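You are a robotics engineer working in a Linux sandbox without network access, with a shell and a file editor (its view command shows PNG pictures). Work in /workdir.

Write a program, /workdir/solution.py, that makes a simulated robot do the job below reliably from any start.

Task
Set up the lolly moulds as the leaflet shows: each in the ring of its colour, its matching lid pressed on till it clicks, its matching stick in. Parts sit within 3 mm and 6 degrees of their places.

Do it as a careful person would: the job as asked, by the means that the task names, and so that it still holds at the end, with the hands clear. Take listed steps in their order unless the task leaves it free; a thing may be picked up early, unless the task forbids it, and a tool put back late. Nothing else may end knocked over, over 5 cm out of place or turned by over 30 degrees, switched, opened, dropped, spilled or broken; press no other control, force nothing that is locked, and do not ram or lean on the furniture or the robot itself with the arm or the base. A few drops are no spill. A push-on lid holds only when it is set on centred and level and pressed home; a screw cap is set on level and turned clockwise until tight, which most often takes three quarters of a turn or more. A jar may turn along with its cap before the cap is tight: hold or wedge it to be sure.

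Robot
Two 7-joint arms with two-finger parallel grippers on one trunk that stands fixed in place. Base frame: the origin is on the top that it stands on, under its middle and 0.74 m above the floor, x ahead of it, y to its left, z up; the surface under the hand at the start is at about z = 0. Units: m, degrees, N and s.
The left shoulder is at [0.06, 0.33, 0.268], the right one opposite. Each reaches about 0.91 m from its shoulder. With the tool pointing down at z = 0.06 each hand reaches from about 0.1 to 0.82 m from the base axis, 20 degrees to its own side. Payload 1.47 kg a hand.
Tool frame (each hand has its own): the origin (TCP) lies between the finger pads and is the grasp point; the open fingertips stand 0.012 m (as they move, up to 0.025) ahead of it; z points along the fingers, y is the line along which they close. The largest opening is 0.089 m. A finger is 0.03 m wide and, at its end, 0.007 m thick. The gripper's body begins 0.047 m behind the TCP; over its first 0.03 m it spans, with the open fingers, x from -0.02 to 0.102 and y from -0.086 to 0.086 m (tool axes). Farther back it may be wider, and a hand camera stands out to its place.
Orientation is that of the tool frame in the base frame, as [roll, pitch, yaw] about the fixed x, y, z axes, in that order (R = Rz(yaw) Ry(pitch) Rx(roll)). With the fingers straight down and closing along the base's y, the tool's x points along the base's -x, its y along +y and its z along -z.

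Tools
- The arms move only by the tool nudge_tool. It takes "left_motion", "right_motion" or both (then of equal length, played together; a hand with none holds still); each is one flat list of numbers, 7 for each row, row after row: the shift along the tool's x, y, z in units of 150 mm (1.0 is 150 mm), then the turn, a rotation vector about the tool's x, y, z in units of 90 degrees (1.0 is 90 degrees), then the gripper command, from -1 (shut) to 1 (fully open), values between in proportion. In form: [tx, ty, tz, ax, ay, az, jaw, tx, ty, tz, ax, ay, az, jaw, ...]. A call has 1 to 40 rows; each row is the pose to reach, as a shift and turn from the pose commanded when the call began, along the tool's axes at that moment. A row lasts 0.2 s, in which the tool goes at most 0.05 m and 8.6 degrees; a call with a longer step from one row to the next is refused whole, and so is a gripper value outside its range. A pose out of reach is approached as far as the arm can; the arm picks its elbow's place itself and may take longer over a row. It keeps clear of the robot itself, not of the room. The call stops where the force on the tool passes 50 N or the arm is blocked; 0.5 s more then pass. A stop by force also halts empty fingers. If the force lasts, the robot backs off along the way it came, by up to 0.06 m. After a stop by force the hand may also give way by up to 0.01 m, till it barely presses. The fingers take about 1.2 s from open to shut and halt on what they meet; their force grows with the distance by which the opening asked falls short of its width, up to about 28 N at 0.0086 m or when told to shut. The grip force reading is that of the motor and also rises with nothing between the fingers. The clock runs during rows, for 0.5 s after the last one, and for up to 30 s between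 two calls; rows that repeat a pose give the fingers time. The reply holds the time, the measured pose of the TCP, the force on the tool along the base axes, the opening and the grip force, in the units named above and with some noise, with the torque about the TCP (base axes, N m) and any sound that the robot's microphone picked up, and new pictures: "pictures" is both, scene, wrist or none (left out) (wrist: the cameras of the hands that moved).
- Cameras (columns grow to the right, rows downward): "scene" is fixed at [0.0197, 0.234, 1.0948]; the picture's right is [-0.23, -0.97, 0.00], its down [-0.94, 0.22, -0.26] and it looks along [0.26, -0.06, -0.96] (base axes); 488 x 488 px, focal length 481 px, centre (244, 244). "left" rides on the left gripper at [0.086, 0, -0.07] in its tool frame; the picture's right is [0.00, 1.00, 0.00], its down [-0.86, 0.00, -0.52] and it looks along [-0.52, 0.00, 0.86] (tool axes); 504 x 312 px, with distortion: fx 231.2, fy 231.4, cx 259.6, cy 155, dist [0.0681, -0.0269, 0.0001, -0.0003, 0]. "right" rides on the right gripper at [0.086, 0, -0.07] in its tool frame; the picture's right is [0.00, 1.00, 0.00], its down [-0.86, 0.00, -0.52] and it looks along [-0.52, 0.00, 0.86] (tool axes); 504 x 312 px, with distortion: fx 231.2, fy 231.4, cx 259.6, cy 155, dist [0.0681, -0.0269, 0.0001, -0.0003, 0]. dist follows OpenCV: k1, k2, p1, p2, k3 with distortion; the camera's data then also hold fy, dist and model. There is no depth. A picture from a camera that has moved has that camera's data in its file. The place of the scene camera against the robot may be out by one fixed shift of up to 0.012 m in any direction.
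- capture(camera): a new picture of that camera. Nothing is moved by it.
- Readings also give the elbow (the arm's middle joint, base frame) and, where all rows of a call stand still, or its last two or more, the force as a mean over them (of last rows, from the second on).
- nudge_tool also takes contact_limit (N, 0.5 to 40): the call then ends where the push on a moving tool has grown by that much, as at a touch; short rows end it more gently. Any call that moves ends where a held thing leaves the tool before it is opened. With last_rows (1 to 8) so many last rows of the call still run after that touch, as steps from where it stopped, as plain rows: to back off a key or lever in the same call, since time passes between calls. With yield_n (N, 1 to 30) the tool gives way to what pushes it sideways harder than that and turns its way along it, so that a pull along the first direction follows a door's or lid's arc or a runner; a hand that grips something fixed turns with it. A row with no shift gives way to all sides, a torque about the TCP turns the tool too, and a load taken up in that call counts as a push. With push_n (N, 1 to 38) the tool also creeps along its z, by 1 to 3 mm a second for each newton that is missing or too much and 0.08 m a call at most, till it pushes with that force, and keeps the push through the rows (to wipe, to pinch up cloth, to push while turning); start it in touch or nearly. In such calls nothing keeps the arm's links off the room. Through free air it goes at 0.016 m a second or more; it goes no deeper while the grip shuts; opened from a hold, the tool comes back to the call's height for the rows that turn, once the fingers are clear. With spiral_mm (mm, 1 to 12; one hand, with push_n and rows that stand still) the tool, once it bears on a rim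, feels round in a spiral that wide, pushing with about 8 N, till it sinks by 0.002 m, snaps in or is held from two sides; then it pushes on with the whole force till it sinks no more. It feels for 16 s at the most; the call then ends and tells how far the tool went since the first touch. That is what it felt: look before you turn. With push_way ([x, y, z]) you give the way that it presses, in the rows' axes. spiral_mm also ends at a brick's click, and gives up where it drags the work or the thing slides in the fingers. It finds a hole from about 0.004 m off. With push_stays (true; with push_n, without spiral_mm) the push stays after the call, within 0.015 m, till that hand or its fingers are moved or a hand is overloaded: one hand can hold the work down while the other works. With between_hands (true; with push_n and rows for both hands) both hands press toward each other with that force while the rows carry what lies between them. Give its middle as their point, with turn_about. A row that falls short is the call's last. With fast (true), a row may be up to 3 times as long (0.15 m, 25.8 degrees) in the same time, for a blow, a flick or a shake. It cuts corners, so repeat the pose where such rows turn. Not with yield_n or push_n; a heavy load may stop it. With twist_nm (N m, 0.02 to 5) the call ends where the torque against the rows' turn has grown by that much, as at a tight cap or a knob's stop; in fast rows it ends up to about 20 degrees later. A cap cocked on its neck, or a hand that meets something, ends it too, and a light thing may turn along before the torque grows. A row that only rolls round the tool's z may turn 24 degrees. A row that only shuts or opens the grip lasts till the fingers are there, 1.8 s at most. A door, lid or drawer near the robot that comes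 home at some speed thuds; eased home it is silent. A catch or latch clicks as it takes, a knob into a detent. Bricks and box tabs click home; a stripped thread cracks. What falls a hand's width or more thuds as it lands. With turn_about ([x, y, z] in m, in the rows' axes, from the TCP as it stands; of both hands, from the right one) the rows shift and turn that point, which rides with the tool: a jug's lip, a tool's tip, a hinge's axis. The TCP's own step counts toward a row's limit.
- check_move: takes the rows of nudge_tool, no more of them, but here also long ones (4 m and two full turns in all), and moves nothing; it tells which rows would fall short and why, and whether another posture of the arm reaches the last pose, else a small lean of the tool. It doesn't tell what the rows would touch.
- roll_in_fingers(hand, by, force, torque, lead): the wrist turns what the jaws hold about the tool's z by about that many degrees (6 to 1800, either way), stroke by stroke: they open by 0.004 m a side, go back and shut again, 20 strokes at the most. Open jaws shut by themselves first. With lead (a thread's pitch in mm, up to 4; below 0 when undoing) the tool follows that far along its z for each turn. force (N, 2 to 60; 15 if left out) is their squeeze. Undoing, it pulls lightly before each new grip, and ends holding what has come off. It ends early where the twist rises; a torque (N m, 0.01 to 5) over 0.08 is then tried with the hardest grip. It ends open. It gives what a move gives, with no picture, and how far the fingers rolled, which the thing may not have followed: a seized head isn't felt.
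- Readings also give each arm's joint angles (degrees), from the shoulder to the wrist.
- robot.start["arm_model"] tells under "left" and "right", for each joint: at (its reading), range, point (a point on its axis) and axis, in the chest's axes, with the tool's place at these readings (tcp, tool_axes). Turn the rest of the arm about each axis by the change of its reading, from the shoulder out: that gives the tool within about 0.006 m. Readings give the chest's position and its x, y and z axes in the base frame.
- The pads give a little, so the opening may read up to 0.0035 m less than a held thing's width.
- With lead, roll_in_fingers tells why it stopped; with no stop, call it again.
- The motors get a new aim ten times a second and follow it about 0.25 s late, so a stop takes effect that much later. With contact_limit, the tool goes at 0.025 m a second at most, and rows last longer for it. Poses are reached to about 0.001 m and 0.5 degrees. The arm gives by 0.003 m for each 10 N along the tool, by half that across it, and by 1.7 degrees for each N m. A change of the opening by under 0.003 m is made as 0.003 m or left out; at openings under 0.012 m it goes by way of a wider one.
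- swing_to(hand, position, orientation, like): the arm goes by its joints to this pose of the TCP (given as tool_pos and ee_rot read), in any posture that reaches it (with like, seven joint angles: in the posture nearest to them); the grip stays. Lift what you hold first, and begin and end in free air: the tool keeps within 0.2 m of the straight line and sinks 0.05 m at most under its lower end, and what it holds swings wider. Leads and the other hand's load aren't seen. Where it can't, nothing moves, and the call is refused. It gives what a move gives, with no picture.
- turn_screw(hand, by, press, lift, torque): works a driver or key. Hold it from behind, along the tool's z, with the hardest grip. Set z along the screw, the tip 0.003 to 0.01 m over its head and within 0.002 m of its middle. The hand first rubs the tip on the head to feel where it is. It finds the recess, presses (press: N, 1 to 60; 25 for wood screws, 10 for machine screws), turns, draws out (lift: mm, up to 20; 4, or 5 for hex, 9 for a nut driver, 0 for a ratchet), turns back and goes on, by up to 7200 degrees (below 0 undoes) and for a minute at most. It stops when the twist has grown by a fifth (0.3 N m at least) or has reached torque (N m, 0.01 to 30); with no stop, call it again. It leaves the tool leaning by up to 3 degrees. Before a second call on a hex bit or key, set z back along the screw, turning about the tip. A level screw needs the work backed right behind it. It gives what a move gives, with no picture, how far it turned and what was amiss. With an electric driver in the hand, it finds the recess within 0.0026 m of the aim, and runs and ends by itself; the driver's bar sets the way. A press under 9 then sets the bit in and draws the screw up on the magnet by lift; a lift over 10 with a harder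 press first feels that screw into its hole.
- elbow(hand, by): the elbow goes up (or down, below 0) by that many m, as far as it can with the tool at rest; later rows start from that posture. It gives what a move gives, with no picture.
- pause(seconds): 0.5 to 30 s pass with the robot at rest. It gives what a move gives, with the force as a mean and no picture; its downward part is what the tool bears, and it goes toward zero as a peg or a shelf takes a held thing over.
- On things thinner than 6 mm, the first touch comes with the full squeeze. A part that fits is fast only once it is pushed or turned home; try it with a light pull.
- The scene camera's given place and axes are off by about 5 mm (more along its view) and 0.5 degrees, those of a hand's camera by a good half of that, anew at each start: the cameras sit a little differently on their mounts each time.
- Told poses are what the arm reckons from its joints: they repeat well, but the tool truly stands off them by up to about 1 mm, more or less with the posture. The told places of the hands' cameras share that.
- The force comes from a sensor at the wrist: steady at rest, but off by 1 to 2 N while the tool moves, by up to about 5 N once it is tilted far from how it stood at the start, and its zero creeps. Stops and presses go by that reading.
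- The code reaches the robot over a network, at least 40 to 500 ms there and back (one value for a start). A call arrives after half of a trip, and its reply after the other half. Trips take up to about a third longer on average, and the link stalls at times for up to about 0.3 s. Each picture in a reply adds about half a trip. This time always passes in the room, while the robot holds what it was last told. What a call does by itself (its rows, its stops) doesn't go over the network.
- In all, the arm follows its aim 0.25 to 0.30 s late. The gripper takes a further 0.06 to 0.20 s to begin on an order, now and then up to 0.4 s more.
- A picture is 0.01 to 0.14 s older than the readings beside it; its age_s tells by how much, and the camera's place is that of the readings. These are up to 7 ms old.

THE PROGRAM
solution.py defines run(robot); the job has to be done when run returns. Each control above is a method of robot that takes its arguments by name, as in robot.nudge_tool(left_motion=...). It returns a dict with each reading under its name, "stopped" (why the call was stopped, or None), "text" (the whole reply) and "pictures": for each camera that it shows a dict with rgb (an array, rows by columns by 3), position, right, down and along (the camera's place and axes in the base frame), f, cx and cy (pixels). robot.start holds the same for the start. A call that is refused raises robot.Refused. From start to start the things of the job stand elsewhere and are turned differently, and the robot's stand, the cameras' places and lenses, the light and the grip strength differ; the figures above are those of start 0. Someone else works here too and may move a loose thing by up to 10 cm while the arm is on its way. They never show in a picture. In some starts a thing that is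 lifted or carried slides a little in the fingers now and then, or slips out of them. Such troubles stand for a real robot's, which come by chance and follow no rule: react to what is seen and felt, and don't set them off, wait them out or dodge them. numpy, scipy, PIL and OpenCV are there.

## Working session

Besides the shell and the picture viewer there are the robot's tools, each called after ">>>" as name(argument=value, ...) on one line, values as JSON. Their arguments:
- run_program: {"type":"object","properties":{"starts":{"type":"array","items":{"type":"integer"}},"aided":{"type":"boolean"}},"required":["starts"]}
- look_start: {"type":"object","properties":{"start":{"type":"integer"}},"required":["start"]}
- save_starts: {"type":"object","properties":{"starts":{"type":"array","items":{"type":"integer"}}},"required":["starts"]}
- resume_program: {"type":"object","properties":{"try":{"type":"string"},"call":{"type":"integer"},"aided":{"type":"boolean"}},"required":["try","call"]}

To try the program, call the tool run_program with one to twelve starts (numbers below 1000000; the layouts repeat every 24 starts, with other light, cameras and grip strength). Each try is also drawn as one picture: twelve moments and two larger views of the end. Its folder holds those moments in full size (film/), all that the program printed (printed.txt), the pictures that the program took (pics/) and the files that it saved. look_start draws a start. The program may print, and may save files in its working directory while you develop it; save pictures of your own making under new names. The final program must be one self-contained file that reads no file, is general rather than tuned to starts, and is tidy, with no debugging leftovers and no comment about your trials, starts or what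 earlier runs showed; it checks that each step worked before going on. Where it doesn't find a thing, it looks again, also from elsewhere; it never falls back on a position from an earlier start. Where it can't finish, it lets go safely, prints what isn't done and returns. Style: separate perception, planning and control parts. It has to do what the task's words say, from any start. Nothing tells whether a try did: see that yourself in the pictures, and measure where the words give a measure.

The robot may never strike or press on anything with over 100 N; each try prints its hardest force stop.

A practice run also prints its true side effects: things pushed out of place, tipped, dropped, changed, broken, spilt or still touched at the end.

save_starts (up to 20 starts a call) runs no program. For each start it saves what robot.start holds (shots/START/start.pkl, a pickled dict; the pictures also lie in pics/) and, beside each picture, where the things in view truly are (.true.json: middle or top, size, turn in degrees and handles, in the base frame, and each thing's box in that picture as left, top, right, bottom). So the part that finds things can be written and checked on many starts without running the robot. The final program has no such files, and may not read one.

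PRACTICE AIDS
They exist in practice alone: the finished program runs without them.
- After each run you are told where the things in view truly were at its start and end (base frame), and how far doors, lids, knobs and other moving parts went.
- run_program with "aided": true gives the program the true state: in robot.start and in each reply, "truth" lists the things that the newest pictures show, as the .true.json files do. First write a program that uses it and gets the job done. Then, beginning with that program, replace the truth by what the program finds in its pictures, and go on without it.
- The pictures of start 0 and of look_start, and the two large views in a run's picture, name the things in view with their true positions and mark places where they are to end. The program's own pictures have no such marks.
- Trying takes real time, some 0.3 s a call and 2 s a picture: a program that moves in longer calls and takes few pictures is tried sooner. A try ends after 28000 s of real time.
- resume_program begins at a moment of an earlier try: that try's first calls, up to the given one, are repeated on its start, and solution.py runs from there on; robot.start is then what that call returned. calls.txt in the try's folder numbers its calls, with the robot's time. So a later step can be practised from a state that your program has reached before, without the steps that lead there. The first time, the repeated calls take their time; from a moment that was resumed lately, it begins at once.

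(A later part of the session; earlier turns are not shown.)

```bash
cd /workdir; cat src/40_control.py src/45_motion.py src/50_job.py
```

```text
# ======================================================================================
# Control: the robot's calls
# ======================================================================================

ROW_SHIFT, ROW_TURN = 0.15, np.pi / 2
STEP_SHIFT, STEP_TURN = 0.035, np.radians(7.5)
TOUCH_STEP, TOUCH_FORCE = 0.004, 4.0
MOST_ROWS = 40
LONGEST_ROUTE = 24


class Setback(Exception):
    """A step did not go as planned; the job takes stock and tries again."""


class Control:
    """Sends moves. Keeps the latest readings, the opening that each hand was last told and a count of clicks."""

    def __init__(self, robot):
        self.robot = robot
        self.reading = robot.start
        self.jaws = {hand: FULL_OPENING for hand in HANDS}
        self.clicks = 0

    def tool(self, hand):
        return Pose(np.array(self.reading[hand + "_tool_pos"], float),
                    Rotation.from_euler("xyz", self.reading[hand + "_ee_rot"], degrees=True).as_matrix())

    def posture(self, hand):
        return np.radians(self.reading[hand + "_joint angles"])

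    def opening(self, hand):
        return self.reading[hand + "_gripper_width"]

    def stopped(self):
        return self.reading["stopped"]

    def picture(self, hand):
        return self.robot.capture(camera=hand)["pictures"][hand]

    def wait(self):
        self.reading = self.robot.pause(seconds=1.0)

    def swing(self, hand, pose, posture):
        """A joint move; False if it was refused."""
        angles = Rotation.from_matrix(pose.axes).as_euler("xyz", degrees=True)
        try:
            self.reading = self.robot.swing_to(hand=hand, position=pose.position.tolist(),
                                               orientation=angles.tolist(), like=np.degrees(posture).tolist())
        except self.robot.Refused:
            return False
        if self.stopped():
            raise Setback(self.stopped())
        return True

    def glide(self, hand, *poses):
        """Moves the tool through free air, in straight lines through some poses.

        Rows count from the pose last commanded, which a push leaves off the true one; a second move makes up for that.
        """
        for way in (poses, poses[-1:]):
            self._nudge(hand, self._rows(hand, way, STEP_SHIFT))
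            log('glide err', ((self.tool(hand).position - poses[-1].position) * 1000).round(1), np.degrees(Rotation.from_matrix(self.tool(hand).axes @ poses[-1].axes.T).as_rotvec()).round(1))  # DEV
            if self.stopped():
                raise Setback(self.stopped())
            if np.linalg.norm(self.tool(hand).position - poses[-1].position) < 0.006:
                return
        raise Setback("a move fell short")

    def feel(self, hand, *poses):
        """Moves the tool slowly through some poses, and stops at a touch."""
        self._nudge(hand, self._rows(hand, poses, TOUCH_STEP), contact_limit=TOUCH_FORCE)
        log('feel err', ((self.tool(hand).position - poses[-1].position) * 1000).round(1), np.degrees(Rotation.from_matrix(self.tool(hand).axes @ poses[-1].axes.T).as_rotvec()).round(1))  # DEV

    def grip(self, hand, opening):
        """Drives the fingers to an opening, waits for them and gives the opening that they came to."""
        if opening != self.jaws[hand]:
            self.jaws[hand] = opening
            self._nudge(hand, [np.zeros(6)])
        return self.opening(hand)

    def push(self, hand, force, **options):
        """Presses downward with that force, from a touch."""
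        way = self.tool(hand).axes.T @ -UP
        if way[2] < 0.99:
            options["push_way"] = way.tolist()
        self._nudge(hand, [np.zeros(6)] * 5, push_n=force, **options)

    def _rows(self, hand, poses, step):
        start = self.tool(hand)
        rows = [np.zeros(6)]
        for pose in poses:
            row = np.append((pose.position - start.position) @ start.axes,
                            Rotation.from_matrix(start.axes.T @ pose.axes).as_rotvec())
            change = row - rows[-1]
            count = int(max(np.linalg.norm(change[:3]) / step, np.linalg.norm(change[3:]) / STEP_TURN)) + 1
            rows += list(np.linspace(rows[-1], row, min(count, MOST_ROWS // len(poses)) + 1)[1:])
        return rows[1:]

    def _nudge(self, hand, rows, **options):
        jaw = np.clip(2 * self.jaws[hand] / FULL_OPENING - 1, -1, 1)
        motion = [float(value) for row in rows for value in (*row[:3] / ROW_SHIFT, *row[3:] / ROW_TURN, jaw)]
        try:
            self.reading = self.robot.nudge_tool(**{hand + "_motion": motion}, **options)
        except self.robot.Refused as refusal:
            raise Setback(f"a move was refused: {refusal}")
        self.clicks += any(sound in str(self.reading.get("heard")) for sound in ("snap", "click"))


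# What a hand holds: the grasp, the part in the tool frame, and the stroke by which it was taken.
Load = namedtuple("Load", "grasp part origin")


class Motion:
    """Moves the working arm, and its load if it has one, along clear ways."""

    def __init__(self, control, arms, world):
        self.control, self.arms, self.world = control, arms, world
        self.hand = "right"
        self.load = None
        self.way_out = []

    def tool(self):
        return self.control.tool(self.hand)

    def posture(self):
        return self.control.posture(self.hand)

    def spheres(self, hand):
        return self.arms[hand].spheres(self.control.posture(hand), self.control.opening(hand))

    def space(self):
        """The room for the working arm as things stand."""
        part = self.load and self.load.part
        return Space(self.world, self.arms[self.hand], self.spheres(other(self.hand)),
                     self.control.opening(self.hand), part, {part and part.key}, ROUTE_MARGIN)

    def holds(self):
        """Whether the fingers are still kept apart by the load."""
        return self.control.opening(self.hand) > 0.4 * self.load.grasp.width

    def travel(self, goal):
        """Takes the arm to a posture; False if there is no way."""
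        arm, space, route = self.arms[self.hand], self.space(), []
        for _ in range(LONGEST_ROUTE):
            present = self.posture()
            if arm.alike(present, goal):
                return True
            route = route or space.route(present, goal)
            if route is None:
                log('no route', self.hand, np.degrees(present).round(), np.degrees(goal).round(), space.gaps(np.array([present, goal])).round(3))  # DEV
                return False
            posture, *route = space.pieces(present, route[0]) + route[1:]
            if not (self.control.swing(self.hand, arm.tool(posture), posture) and arm.alike(self.posture(), posture)):
                print('swing failed', self.hand, np.degrees(present).round(), np.degrees(posture).round(), np.degrees(self.posture()).round())  # DEV
                return False
            if np.abs(self.posture() - posture).max() > np.radians(10):
                route = []
        return False

    def reach(self, strokes):
        """Goes to the top of the best stroke that there is a way to."""
        for stroke in strokes[:30:5]:
            if self.travel(stroke.posture):
                log('stroke', self.hand, round(stroke.cost, 2), np.degrees(stroke.posture).round())  # DEV
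                return stroke
        raise Setback("there was no clear way for the arm")

    def work_with(self, hand):
        """Parks the other arm and makes this one the working one."""
        self.hand = other(hand)
        self.travel(PARK)
        self.hand = hand

    def hover(self, stroke, work):
        """Goes down a stroke until the tool stands just short of the work pose."""
        self.way_out = [work.shifted(shift) for shift in stroke.way]
        self.control.glide(self.hand, *self.way_out[-2::-1])

    def touch(self, stroke, work, beyond=0.0):
        """Feels its way from there to the work pose, or beyond it; gives how far short of it the tool stopped."""
        back = unit(stroke.way[0])
        self.way_out = [work.shifted(shift) for shift in stroke.way]
        self.control.feel(self.hand, self.way_out[0].shifted(-0.003 * back), work.shifted(-beyond * back))
        return (self.tool().position - work.position) @ back

    def leave(self):
        """Goes back to the top of the stroke that the tool is in, if it is in one."""
        height = self.tool().position[2]
        poses, self.way_out = [pose for pose in self.way_out[1:] if pose.position[2] > height + 0.002], []
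        if poses:
            self.control.glide(self.hand, *poses)

    def release(self):
        """Opens the fingers, and gives the part where it was let go."""
        part = self.load.part.carried(self.tool())
        self.control.grip(self.hand, self.load.grasp.width + PLAY - 0.003)
        self.load = None
        return part


# ======================================================================================
# The job: what to look at, and what to do in which order
# ======================================================================================

LOOK_ROUND = np.radians([-120, 0, 120])
VIEWPOINTS = (("right", 0.34, -0.2), ("left", 0.34, 0.22), ("right", 0.32, -0.44), ("left", 0.32, 0.44),
              ("right", 0.34, 0.0), ("right", 0.26, -0.6))
PRESS_FORCES = (26, 38)
# How far above its seat a part may come to a stop and still be in it, for it may have slid down in the fingers.
SEATED_WITHIN = {"mould": 0.015, "lid": 0.007, "stick": 0.015}
ATTEMPTS = 6
PASSES = 3


class Lookout:
    """Takes pictures with the hand cameras, and keeps what is known of the world up to date."""

    def __init__(self, motion, first_pictures):
        self.motion, self.world = motion, motion.world
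        self.cameras = {hand: Camera(first_pictures[hand]) for hand in HANDS}

    def view(self):
        motion, hand = self.motion, self.motion.hand
        own = motion.spheres(hand)[:np.sum(motion.arms[hand].links < 5)]
        return View(motion.control.picture(hand), self.cameras[hand], motion.tool(), motion.control.opening(hand),
                    np.vstack([own, motion.spheres(other(hand)), MAST]))

    def look(self):
        """Takes a picture, sees how the load sits in the fingers, and makes sure that no other part has moved."""
        view, load = self.view(), self.motion.load
        if load:
            if not self.motion.holds():
                raise Setback("it slipped from the fingers")
            self.motion.load = load._replace(part=fit_held(view, load.part, load.grasp.tip, self.world))
            self.world.put(self.motion.load.part.carried(view.tool))
        if review(view, self.world, load and load.part.key):
            raise Setback("something has been moved")
        return view

    def look_round(self, hand, places):
        """Takes three pictures, turning the wrist between them, at the first place with room for it."""
        motion = self.motion
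        if not motion.load:
            motion.work_with(hand)
        space, present = motion.space(), motion.posture()
        for place in places:
            poses = [Pose(np.array(place), downward(heading)) for heading in HEADINGS]
            for stroke in space.strokes(poses, np.zeros((len(poses), 1, 3)), present)[:10]:
                postures = np.tile(stroke.posture, (len(LOOK_ROUND), 1))
                postures[:, 6] = LOOK_ROUND * (-1 if present[6] > 0 else 1)
                if space.gaps(postures).min() > LEAST_GAP and motion.travel(postures[0]):
                    return [self.view() for posture in postures if motion.travel(posture)]
        return []

    def look_from(self, viewpoint):
        hand, x, y = viewpoint
        return self.look_round(hand, [(x + ahead, y, 0.3) for ahead in (0, 0.04, 0.08)])

    def look_over(self, point, hand=None):
        """Pictures from close over a point on the table; unless a hand is named, with the one on that side."""
        hand = hand or ("left" if point[1] > 0 else "right")
        away = unit((point - self.motion.arms[hand].shoulder) * [1, 1, 0])
        shifts = [far * way for far in (0, 0.05, 0.1, 0.15, 0.2) for way in (away, np.eye(3)[0], -away)]
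        return self.look_round(hand, [np.append(point[:2], 0.22) + shift for shift in shifts[2:]])

    def survey(self):
        """Finds the room's limits and all the things, and learns how the cameras sit."""
        views = self.look_from(VIEWPOINTS[0]) + self.look_from(VIEWPOINTS[1])
        measure_room(views, self.world)
        take_stock(views, self.world)
        for viewpoint in VIEWPOINTS[2:]:
            if self.world.missing():
                views += self.look_from(viewpoint)
                take_stock(views, self.world)
        if not self.world.rings():
            raise Setback("the stand was not found")
        for hand in (self.motion.hand, other(self.motion.hand)):
            views += self.look_over(self.world.stand_middle(), hand)
            calibrate(self.cameras[hand], [view for view in views if view.camera is self.cameras[hand]], self.world)
        take_stock(views, self.world)

    def search(self, key):
        """Looks for a part in any pose: from over its last place, then from one viewpoint after another."""
        last = self.world.strays.pop(key, None)
        views = [] if last is None else self.look_over(last)
        for viewpoint in (*VIEWPOINTS, None):
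            if views and self.world.can_seat(key) and sits(views, self.world.seat(resting(*key)), self.world):
                return self.world.put_seated(resting(*key))
            if views and (part := find_anyhow(views, key, self.world)):
                return self.world.put(part)
            views += self.look_from(viewpoint) if viewpoint else []

    def sight(self, view, part):
        """Measures where a part is that should be near its known place."""
        fit = refine([view], [part], TURNING_ON_TABLE, self.world)
        log('sight', part.key, ((fit.bodies[0].foot - part.foot) * 1000).round(1), round(fit.support, 2), fit.in_sight, (fit.bodies[0].foot * 1000).round(1))  # DEV
        if fit.support < 0.55 or fit.in_sight < 20:
            self.world.lose(part)
            raise Setback("it is not where it was")
        self.world.put(*fit.bodies)
        return fit.bodies[0]

    def sight_seat(self, view, part):
        """Measures where the stand is, and what the part is to sit on."""
        world = self.world
        fit = refine([view], world.stand(), TURNING_ON_TABLE, world, (8, 4, 2))
        log('stand', ((fit.bodies[0].foot - world.stand()[0].foot) * 1000).round(1), round(fit.support, 2), fit.in_sight)  # DEV
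        if fit.support < 0.5 or fit.in_sight < 80:
            find_stand([view], world)
            raise Setback("the stand is not where it was")
        world.put(*fit.bodies)
        if part.name != "mould":
            base = world.bodies[SEATED_ON[part.name], part.colour]
            fit = refine([view], [base], 0.05 * ON_TABLE, world, (4, 2))
            log('base', base.key, ((fit.bodies[0].foot - base.foot) * 1000).round(1), round(fit.support, 2), fit.in_sight, 'to ring', ((fit.bodies[0].foot - world.bodies['ring', base.colour].foot) * 1000).round(1)[:2])  # DEV
            world.put(*fit.bodies)
        return world.seat(part)

    def confirm(self, views, key):
        """Gives up a seated part if it is seen not to be there. For a lid its click counts."""
        part = self.world.bodies[key]
        if sits(views, part, self.world) is False and part.name != "lid":
            self.world.lose(part)
            raise Setback("it is not seen in its place")


class Job:
    def __init__(self, robot):
        start = robot.start
        arms = {hand: Arm(hand, start["arm_model"][hand], start["chest position"]) for hand in HANDS}
        self.world = World()
        self.control = Control(robot)
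        self.planner = Planner(self.world, arms, self.control.posture)
        self.motion = Motion(self.control, arms, self.world)
        self.lookout = Lookout(self.motion, start["pictures"])
        spheres = self.motion.spheres("right")
        self.world.wall = min(self.world.wall, (spheres[:, 1] - spheres[:, 3]).min() - 0.005)

    def pick(self, part, plan):
        """Takes a part, looking at it from above and again from just short of it."""
        motion, lookout, grasp = self.motion, self.lookout, plan.grasp
        motion.work_with(plan.hand)
        stroke = motion.reach(self.planner.picks(plan.hand, part, grasp, plan.wrist))
        held = part.shown_as(WHOLE[part.name]).carried(stroke.work.inverse())
        self.control.grip(plan.hand, grasp.width + PLAY)
        view = lookout.look()
        if colour_share(view, part, self.world) is not None:
            part = lookout.sight(view, part)
        motion.hover(stroke, aligned(stroke.work.axes, held, part))
        part = lookout.sight(lookout.look(), part)
        work = aligned(stroke.work.axes, held, part)
        short = motion.touch(stroke, work)
        if short > 0.003 or abs(self.control.grip(plan.hand, 0.0) - grasp.width) > 0.005:
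            self.world.lose(part)
            raise Setback("the fingers did not close on it")
        held = part.shown_as(held.shape).carried(motion.tool().inverse())
        log('held', self.control.opening(plan.hand), (held.foot * 1000).round(1), np.degrees(held.axis[:2]).round(1))  # DEV
        motion.load = Load(grasp, held.placed(held.foot * [1, 0, 1], unit(held.axis * [1, 0, 1])), stroke._replace(work=work))
        motion.leave()

    def seat(self):
        """Puts the load in its place, if this hand can do so with this grasp."""
        motion, lookout, (grasp, part, _) = self.motion, self.lookout, self.motion.load
        strokes = grasp.seats and self.planner.placings(motion.hand, part, grasp, wrist_family(motion.posture()),
                                                        self.world.seat(part))
        if not strokes:
            return
        stroke = motion.reach(strokes)
        target = lookout.sight_seat(lookout.look(), part)
        work, clicks = aligned(stroke.work.axes, motion.load.part, target), self.control.clicks
        motion.hover(stroke, work)
        short = motion.touch(stroke, work, 0.003)
        log('high', round(short * 1000, 1))  # DEV
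        if part.name == "stick" and abs(short + SEAT_HEIGHT["stick"] - MOUTH_HEIGHT["stick"]) < 0.006:
            self.control.push(motion.hand, 8, spiral_mm=5)
            short = motion.tool().position[2] - work.position[2]
        if short > SEATED_WITHIN[part.name] or not motion.holds():
            raise Setback("it did not go in")
        if part.name == "lid":
            self.press_home(clicks)
        motion.release()
        self.world.put_seated(part)
        motion.leave()
        lookout.confirm([lookout.view()], part.key)

    def press_home(self, clicks_before):
        for force in PRESS_FORCES:
            self.control.push(self.motion.hand, force)
            if self.control.clicks > clicks_before:
                return
        raise Setback("it did not click")

    def set_down(self):
        """Leaves the load at a stopover on the table, to be taken afresh."""
        motion, (grasp, part, _) = self.motion, self.motion.load
        for tilt in np.radians(RELEASE_TILTS[part.name]):
            if strokes := self.planner.stopover(motion.hand, part, grasp, wrist_family(motion.posture()), tilt):
                return self.lower(motion.reach(strokes))

    def put_back(self):
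        self.lower(self.motion.reach([self.motion.load.origin]))

    def lower(self, stroke):
        """Goes gently down a stroke until the load rests, and lets go of it."""
        motion, part = self.motion, self.motion.load.part
        self.lookout.look()
        work = stroke.work.shifted(part.carried(stroke.work).foot - motion.load.part.carried(stroke.work).foot)
        gentle = stroke._replace(way=stroke.way[1:])
        motion.hover(gentle, work)
        if motion.touch(gentle, work, 0.005) > 0.012:
            raise Setback("something is in the way")
        self.world.lose(motion.release())
        motion.leave()

    def let_go(self):
        """The last resort: lowers the load where it is, until it rests on something."""
        motion, tool = self.motion, self.motion.tool()
        motion.way_out = [tool, tool]
        self.control.feel(motion.hand, tool.shifted(-(motion.load.part.carried(tool).lowest + 0.005) * UP))
        self.world.lose(motion.release())
        motion.leave()

    def attempt(self, key, step, *arguments):
        """Does a step. After a setback it notes a lost load, frees the fingers and draws the hand back."""
        motion, control = self.motion, self.control
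        try:
            step(*arguments)
        except Setback as setback:
            print(f"{key[1]} {key[0]}: {setback}")
            control.wait()
            if motion.load and not motion.holds():
                self.world.lose(motion.load.part.carried(motion.tool()))
                motion.load = None
            with suppress(Setback):
                if not motion.load and control.jaws[motion.hand] == 0:
                    control.grip(motion.hand, control.opening(motion.hand) + PLAY)
                motion.leave()

    def set_up(self, key):
        """Tries to get one part seated, and ends with the hand empty."""
        world = self.world
        for _ in range(ATTEMPTS):
            for stray in {*world.strays, key} - set(world.bodies):
                self.attempt(stray, self.lookout.search, stray)
            if key not in world.bodies or key in world.seated:
                return
            part = world.bodies[key]
            plan = self.planner.choose(part, self.motion.hand)
            log('==', key, (part.foot * 1000).round(), plan)  # DEV
            if plan is None:
                print(f"{key[1]} {key[0]}: out of reach for now")
                return
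            if not plan.grasp.seats or plan.grasp.tilt or plan.wrist: log('special', key, part.foot.round(3), plan.hand, plan.wrist, round(np.degrees(plan.grasp.tilt)), plan.grasp.seats)  # DEV
            self.attempt(key, self.pick, part, plan)
            for step in (self.seat, self.seat, self.seat, self.set_down, self.set_down, self.put_back, self.let_go):
                if self.motion.load:
                    self.attempt(key, step)

    def to_do(self, name):
        """The parts of one kind whose turn it is, from the working hand's side of the table to the other."""
        world, side = self.world, self.motion.arms[self.motion.hand].side
        keys = [(name, colour) for colour in COLOURS if (name, colour) not in world.seated and world.can_seat((name, colour))]
        return sorted(keys, key=lambda key: side * world.bodies[key].foot[1] if key in world.bodies else np.inf)

    def run(self):
        """Follows the leaflet's steps in their order, and has a last look at the result."""
        self.lookout.survey()
        for name in WHOLE:
            for _ in range(PASSES):
                for key in self.to_do(name):
                    self.set_up(key)
        views = self.lookout.look_over(self.world.stand_middle(), self.motion.hand)
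        for key in sorted(key for key in self.world.seated if key[0] == "stick"):
            self.attempt(key, self.lookout.confirm, views, key)
            self.set_up(key)

    def finish(self):
        with suppress(Setback):
            self.motion.travel(PARK)
        left = [f"{colour} {name}" for name in WHOLE for colour in COLOURS if (name, colour) not in self.world.seated]
        print("Not done: " + ", ".join(left) if left else "All six moulds are set up.")


def run(robot):
    job = Job(robot)
    try:
        job.run()
    except Setback as setback:
        print(f"Stopped: {setback}")
    job.finish()
```

```bash
cd /workdir; sed -n 1,330p src/20_perception.py
```

```text
# ======================================================================================
# Perception: finding the things in the hand cameras' pictures
# ======================================================================================

TABLE_TINT = np.array([1.06, 1.01, 0.93])
# For each colour: how far the hue may lie under and over its own, and the saturations at which
# patches are cut out. Glare pales the colours, and the wooden holder is a pale orange.
COLOUR_LIMITS = {"red": (24, 11, (0.25, 0.42)), "orange": (12, 11, (0.33, 0.5, 0.64)),
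                 "yellow": (12, 22, (0.33, 0.5)), "green": (42, 42, (0.17, 0.32)),
                 "blue": (28, 25, (0.22, 0.4)), "purple": (30, 38, (0.17, 0.3))}
# By about so many pixels a blurred outline may be swollen or shrunk.
SWELL = 0.2
MAP_CELL = 0.005
MAP_X, MAP_Y = np.arange(0.0, 0.85, MAP_CELL), np.arange(-0.9, 0.9, MAP_CELL)
ON_TABLE = np.array([[1, 0, 0, 0, 0, 0], [0, 1, 0, 0, 0, 0]]) * 0.02
TURNING_ON_TABLE = np.vstack([ON_TABLE, [0, 0, 0, 0, 0, 0.2]])
IN_FINGERS = np.diag([0.0003, 0.0005, 0.003, 0.005, 0.02, 0.0])[:5]
LEAST_SLIDE = np.array([0.002, 0.002, 0.0045])
ANYHOW = np.diag([0.005] * 3 + [0.15] * 3)

Edges = namedtuple("Edges", "points pulls misses expected")
NO_EDGES = Edges(np.zeros((0, 3)), np.zeros((0, 3)), np.zeros(0), 0)
Fit = namedtuple("Fit", "bodies support in_sight")


class Camera:
    """What is learnt about a hand camera: its colour cast and how it truly sits on its mount."""

    def __init__(self, picture):
        pixels = picture["rgb"][:180].reshape(-1, 3).astype(float)
        bright = pixels.max(1)
        plain = pixels[(pixels.min(1) > 0.66 * bright) & (bright > 70)]
        table = np.median(plain, 0) if len(plain) > 1000 else TABLE_TINT
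        self.gains = TABLE_TINT * table.mean() / table
        self.shift = np.zeros(3)
        self.twist = np.zeros(3)
        self.calibrated = False


class View:
    """One picture, sorted into the six colours, with the places that the robot hides."""

    def __init__(self, picture, camera, tool, opening, robot_spheres):
        self.camera, self.tool = camera, tool
        self.told_position = np.array(picture["position"], float)
        self.told_axes = Rotation.from_matrix(
            np.column_stack([picture["right"], picture["down"], picture["along"]])).as_matrix()
        self.focal = np.array([picture["f"], picture.get("fy", picture["f"])])
        self.centre = np.array([picture["cx"], picture["cy"]])
        self.distortion = np.array(picture.get("dist", np.zeros(5)), float)
        self.size = np.array(picture["rgb"].shape[1::-1])
        self.recalibrate()
        self.rgb = cv2.GaussianBlur((picture["rgb"] * camera.gains).astype(np.float32), (0, 0), 0.7)
        self.strengths = colour_strengths(self.rgb)
        self.hidden = self._hidden(opening, robot_spheres)

    def recalibrate(self):
        self.position = self.told_position + self.told_axes @ self.camera.shift
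        self.axes = self.told_axes @ turn(self.camera.twist)

    def project(self, points):
        local = (points - self.position) @ self.axes
        flat = local[..., :2] / np.maximum(local[..., 2:], 1e-3)
        x, y = flat[..., 0], flat[..., 1]
        k1, k2, p1, p2, k3 = self.distortion
        r2 = np.minimum(x * x + y * y, 2.2)
        tangential = np.stack([2 * p1 * x * y + p2 * (r2 + 2 * x * x), p1 * (r2 + 2 * y * y) + 2 * p2 * x * y], -1)
        bent = flat * (1 + r2 * (k1 + r2 * (k2 + r2 * k3)))[..., None] + np.clip(tangential, -0.01, 0.01)
        return np.clip(bent * self.focal + self.centre, -4000, 4000)

    def rays(self, pixels):
        matrix = np.array([[self.focal[0], 0, self.centre[0]], [0, self.focal[1], self.centre[1]], [0, 0, 1]])
        flat = cv2.undistortPoints(np.array(pixels, float).reshape(-1, 1, 2), matrix, self.distortion)[:, 0]
        return unit(np.column_stack([flat, np.ones(len(flat))]) @ self.axes.T)

    def at_height(self, pixel, height):
        """The point at that height which a pixel shows, or None if it looks too flat or upward."""
        ray = self.rays(pixel)[0]
        if ray[2] > -0.25 or height > self.position[2] - 0.03:
            return None
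        return self.position + ray * (height - self.position[2]) / ray[2]

    def faces(self, points):
        return (points - self.position) @ self.axes[:, 2] > 0.04

    def frames(self, body):
        """Whether some of the body may be in the picture."""
        return self.faces(body.middle) and (np.abs(self.project(body.middle) - self.centre) < self.centre + 25).all()

    def sample(self, image, pixels):
        pixels = np.atleast_3d(pixels.T).T.astype(np.float32)
        return cv2.remap(image, pixels[..., 0], pixels[..., 1], cv2.INTER_LINEAR, borderMode=cv2.BORDER_REPLICATE)

    def shows(self, pixels, hidden=None):
        """Which pixels lie in the picture and are not hidden."""
        hidden = self.hidden if hidden is None else hidden
        inside = ((pixels > 3) & (pixels < self.size - 4)).all(-1)
        whole = np.clip(np.round(pixels).astype(int), 0, self.size - 1)
        return inside & (hidden[whole[..., 1], whole[..., 0]] == 0)

    def paint(self, canvas, points, value=1, grow=0):
        """Fills the convex outline of some points."""
        hull = cv2.convexHull(np.round(self.project(points) * 16).astype(np.int32))
        cv2.fillConvexPoly(canvas, hull, value, cv2.LINE_8, 4)
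        if grow:
            cv2.polylines(canvas, [hull], True, value, 2 * grow, cv2.LINE_8, 4)

    def silhouette(self, body):
        canvas = np.zeros_like(self.hidden)
        for rim in body.rims(24):
            self.paint(canvas, rim)
        if body.shape is RING:
            self.paint(canvas, body.foot + (body.rims(24)[0] - body.foot) * RING_HOLE / RING.pieces[0][0][1], 0)
        return canvas

    def hidden_by(self, bodies):
        canvas = self.hidden.copy()
        for body in bodies:
            if self.faces(body.middle):
                for rim in body.rims(16):
                    self.paint(canvas, rim, grow=3)
        return canvas

    def hidden_for(self, body, world):
        """Where the body's outline cannot show: behind nearer things, or against its own colour."""
        ray = body.middle - self.position
        covers = []
        for other in world.bodies.values():
            to_other = other.middle - self.position
            in_line = np.linalg.norm(np.cross(to_other, unit(ray))) < 0.12
            if in_line and other.key != body.key and (other.colour == body.colour or to_other @ to_other < ray @ ray):
                covers.append(other)
        canvas = self.hidden_by(covers)
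        for box in world.furniture():
            if (body.middle[2] < box.half[2] - 0.005
                    and box_distance(beads(body.middle, self.position, 0.02), box).min() < 0.025):
                corners = np.array([(x, y, z) for x in (-1, 1) for y in (-1, 1) for z in (0, 1)]) * box.half
                self.paint(canvas, box.frame.position + corners @ box.frame.axes.T, grow=2)
        return canvas

    def _hidden(self, opening, robot_spheres):
        canvas = np.zeros(self.size[::-1], np.uint8)
        tip, half = fingertip_reach(opening), opening / 2
        outline = ((0, 0.008), (0.03, 0.013), (0.042, 0.024), (0.06, 0.04), (0.075, 0.042))
        for side in (1, -1):
            for pair in zip(outline, outline[1:]):
                corners = np.array([(x, side * (half + y), tip - back)
                                    for back, thick in pair for x in (-0.016, 0.016) for y in (0, thick)])
                self.paint(canvas, self.tool.position + corners @ self.tool.axes.T,
                           grow=3 if self.camera.calibrated else 12)
        ball = unit(np.array([p for p in np.ndindex(3, 3, 3) if p != (1, 1, 1)]) - 1.0)
        for *centre, radius in robot_spheres:
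            if (centre - self.position) @ self.axes[:, 2] > radius + 0.01:
                self.paint(canvas, centre + 1.1 * radius * ball)
        return canvas


def colour_strengths(rgb):
    """For each colour, the saturation of the pixels that have its hue."""
    hue, saturation, value = cv2.split(cv2.cvtColor(rgb / 255, cv2.COLOR_RGB2HSV))
    saturation *= np.minimum(1, value / 0.1)
    strengths = {}
    for colour, (under, over, _) in COLOUR_LIMITS.items():
        off = (hue - HUES[colour] + 180) % 360 - 180
        strengths[colour] = saturation * np.clip(0.5 + np.minimum(off + under, over - off) / 4, 0, 1)
    return strengths


def outline(view, body):
    """Points on the body's silhouette, about two pixels apart, with their outward normals."""
    rims = body.rims()
    flats = [view.project(rim).astype(np.float32) for rim in rims]
    hulls = [cv2.convexHull(flat, returnPoints=False)[:, 0] for flat in flats]
    points, normals = [], []
    for piece, (rim, flat, hull) in enumerate(zip(rims, flats, hulls)):
        loop = np.append(hull, hull[0])
        sides = np.diff(flat[loop], axis=0)
        along = np.append(0, np.cumsum(np.linalg.norm(sides, axis=1) + 1e-6))
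        marks = np.arange(0, along[-1], max(2.0, along[-1] / 160))
        spots = np.column_stack([np.interp(marks, along, rim[loop, k]) for k in range(3)])
        side = sides[np.searchsorted(along, marks, side="right") - 1]
        outward = unit(side[:, ::-1] * [1, -1] + 1e-9)
        pixels = view.project(spots)
        outward *= np.sign(((pixels - flat[hull].mean(0)) * outward).sum(1))[:, None]
        free = np.ones(len(spots), bool)
        for other in set(range(len(rims))) - {piece}:
            free &= [cv2.pointPolygonTest(flats[other][hulls[other]], tuple(pixel), True) < -1.5 for pixel in pixels]
        points.append(spots[free])
        normals.append(outward[free])
    return np.vstack(points), np.vstack(normals)


def trace(view, body, reach, hidden):
    """Looks up to `reach` pixels across the body's expected outline for the edge of its colour.

    Gives the outline's points with an edge, how a shift of each moves its pixel across the outline,
    the edges' distances in pixels, and the number of points that should have been in sight.
    """
    points, normals = outline(view, body)
    pixels = view.project(points)
    seen = view.shows(pixels, hidden) & view.shows(pixels + 2 * normals, hidden)
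    if not seen.any():
        return NO_EDGES
    points, normals, pixels = points[seen], normals[seen], pixels[seen]
    steps = np.arange(-reach - 3, reach + 3.1, 0.5)
    sums = np.cumsum(view.sample(view.strengths[body.colour], pixels[:, None] + steps[:, None] * normals[:, None]), 1)
    falls = (2 * sums[:, 6:-6] - sums[:, :-12] - sums[:, 12:]) / 6
    offsets = steps[6:-6] + 0.25
    best = np.argmax(np.minimum(falls, 0.2 + 0.3 * falls) - 0.08 * np.abs(offsets) / reach, 1)
    coarse = offsets[best]
    near = np.arange(-2.5, 2.6, 0.5)
    colours = view.sample(view.rgb, pixels[:, None] + (coarse[:, None] + near)[..., None] * normals[:, None])
    chroma = colours - colours.mean(2, keepdims=True)
    contrast = chroma[:, :2].mean(1) - chroma[:, -2:].mean(1)
    slope = -np.diff(np.einsum("nsc,nc->ns", chroma, contrast), axis=1)
    weights = np.maximum(slope - 0.4 * slope.max(1, keepdims=True), 0) + 1e-9
    misses = coarse + weights @ (near[:-1] + 0.25) / weights.sum(1)
    good = ((falls[np.arange(len(best)), best] > 0.11) & (np.linalg.norm(contrast, axis=1) > 7)
            & view.shows(pixels + misses[:, None] * normals, hidden))
    moved = view.project(points[:, None] + 1e-5 * np.eye(3)) - pixels[:, None]
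    pulls = np.einsum("nkp,np->nk", moved, normals) / 1e-5
    return Edges(points[good], pulls[good], misses[good], len(points))


def robust_step(design, misses, so_far, scale):
    """Solves design @ step = misses, with outliers faded out and unit priors on so_far + step."""
    step = np.zeros(design.shape[1])
    for _ in range(6):
        weighted = design.T / (1 + ((misses - design @ step) / scale) ** 2) / 0.7 ** 2
        step = np.linalg.solve(weighted @ design + np.eye(len(step)), weighted @ misses - so_far)
    return step


def twist_rows(edges, pivot):
    return np.hstack([edges.pulls, np.cross(edges.points - pivot, edges.pulls)])


def twisted(bodies, twist, pivot):
    axes = turn(twist[3:])
    return [body.carried(Pose(pivot + twist[:3] - axes @ pivot, axes)) for body in bodies]


def sight_lines(views, bodies, world):
    """For each picture that may show one of the bodies: the view, the body's index and what hides it."""
    return [(view, index, view.hidden_for(body, world))
            for view in views for index, body in enumerate(bodies) if view.frames(body)]


def trace_all(lines, bodies, reach):
    found = [NO_EDGES] + [trace(view, bodies[index], reach, hidden) for view, index, hidden in lines]
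    return Edges(*(np.concatenate(column) for column in list(zip(*found))[:3]), sum(e.expected for e in found))


def refine(views, bodies, freedoms, world, reaches=(14, 7, 3, 2), pivot=None):
    """Moves bodies, as one, so that their outlines fit the pictures.

    Each row of freedoms is a shift and a turn about the pivot, of the size that is likely.
    Of the outline's points that are in sight, the support is the share with an edge on it.
    """
    pivot = np.mean([body.middle for body in bodies], 0) if pivot is None else pivot
    lines = sight_lines(views, bodies, world)
    amounts = np.zeros(len(freedoms) + 1)
    fit = Fit(bodies, 0.0, 0)
    for reach in reaches:
        edges = trace_all(lines, fit.bodies, reach)
        if len(edges.misses) < 8:
            return Fit(bodies, 0.0, edges.expected)
        swell = np.full(len(edges.misses), SWELL)
        design = np.column_stack([twist_rows(edges, pivot + amounts[:-1] @ freedoms[:, :3]) @ freedoms.T, swell])
        misses = edges.misses - swell * amounts[-1]
        step = robust_step(design, misses, amounts, reach / 4)
        amounts += step
        fit = Fit(twisted(bodies, amounts[:-1] @ freedoms, pivot),
                  (np.abs(misses - design @ step) < 1.0).sum() / edges.expected, edges.expected)
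    return fit


def calibrate(camera, views, world):
    """Finds how the camera sits on its mount, and where things stand, from pictures at several turns of the hand."""
    spread = np.array([0.004] * 3 + [0.008] * 3)
    groups = [world.stand()] + [[part] for part in world.loose()]
    lines = [[sight_lines([view], group, world) for view in views] for group in groups]
    for reach in (10, 5, 3, 2):
        design, misses = [], []
        pivots = [np.mean([body.middle for body in group], 0) for group in groups]
        for index, group in enumerate(groups):
            for view, seen in zip(views, lines[index]):
                edges = trace_all(seen, group, reach)
                rows = np.zeros((len(edges.misses), 7 + 3 * len(groups)))
                mount = twist_rows(edges, view.position).reshape(-1, 3) @ view.told_axes
                rows[:, :6], rows[:, 6] = -spread * mount.reshape(-1, 6), 0.3
                rows[:, 7 + 3 * index:10 + 3 * index] = twist_rows(edges, pivots[index]) @ TURNING_ON_TABLE.T
                design.append(rows)
                misses.append(edges.misses)
        design, misses = np.vstack(design), np.concatenate(misses)
        so_far = np.zeros(design.shape[1])
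        so_far[:6] = np.append(camera.shift, camera.twist) / spread
        step = robust_step(design, misses, so_far, reach / 4)
        camera.shift, camera.twist = np.split((so_far + step)[:6] * spread, 2)
        groups = [twisted(group, amounts @ TURNING_ON_TABLE, pivot)
                  for group, amounts, pivot in zip(groups, step[7:].reshape(-1, 3), pivots)]
        for view in views:
            view.recalibrate()
    world.put(*(body for group in groups for body in group))
    camera.calibrated = (np.abs(misses - design @ step) < 0.7).sum() > 300
    log('calib', camera.calibrated, len(misses), (np.abs(misses - design @ step) < 0.7).mean().round(2), (camera.shift * 1000).round(1), np.degrees(camera.twist).round(2), 'swell', round(step[6] * 0.3, 2))  # DEV


def blobs(view, colour, hidden, level):
    """The patches of one colour, each as a mask with its middle."""
    mask = np.uint8((view.strengths[colour] > level) & (hidden == 0))
    mask = cv2.morphologyEx(mask, cv2.MORPH_OPEN, np.ones((3, 3), np.uint8))
    count, labels, stats, middles = cv2.connectedComponentsWithStats(mask)
    return [(labels == k, middles[k]) for k in range(1, count) if stats[k, cv2.CC_STAT_AREA] >= 40]


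def hidden_by_kin(view, colour, world):
    """Where the robot or a known thing of that colour is in the picture."""
    return view.hidden_by([body for body in world.bodies.values() if body.colour == colour])


def match_blob(view, blob, middle, body, hidden):
    """Slides a body over the table until its silhouette lies on a patch; gives it with their overlap."""
    height = body.middle[2]
    target = view.at_height(middle, height)
    if target is None:
        return body, 0.0
    body = body.placed(body.foot + target - body.middle, body.axis)
    sight = hidden == 0
```

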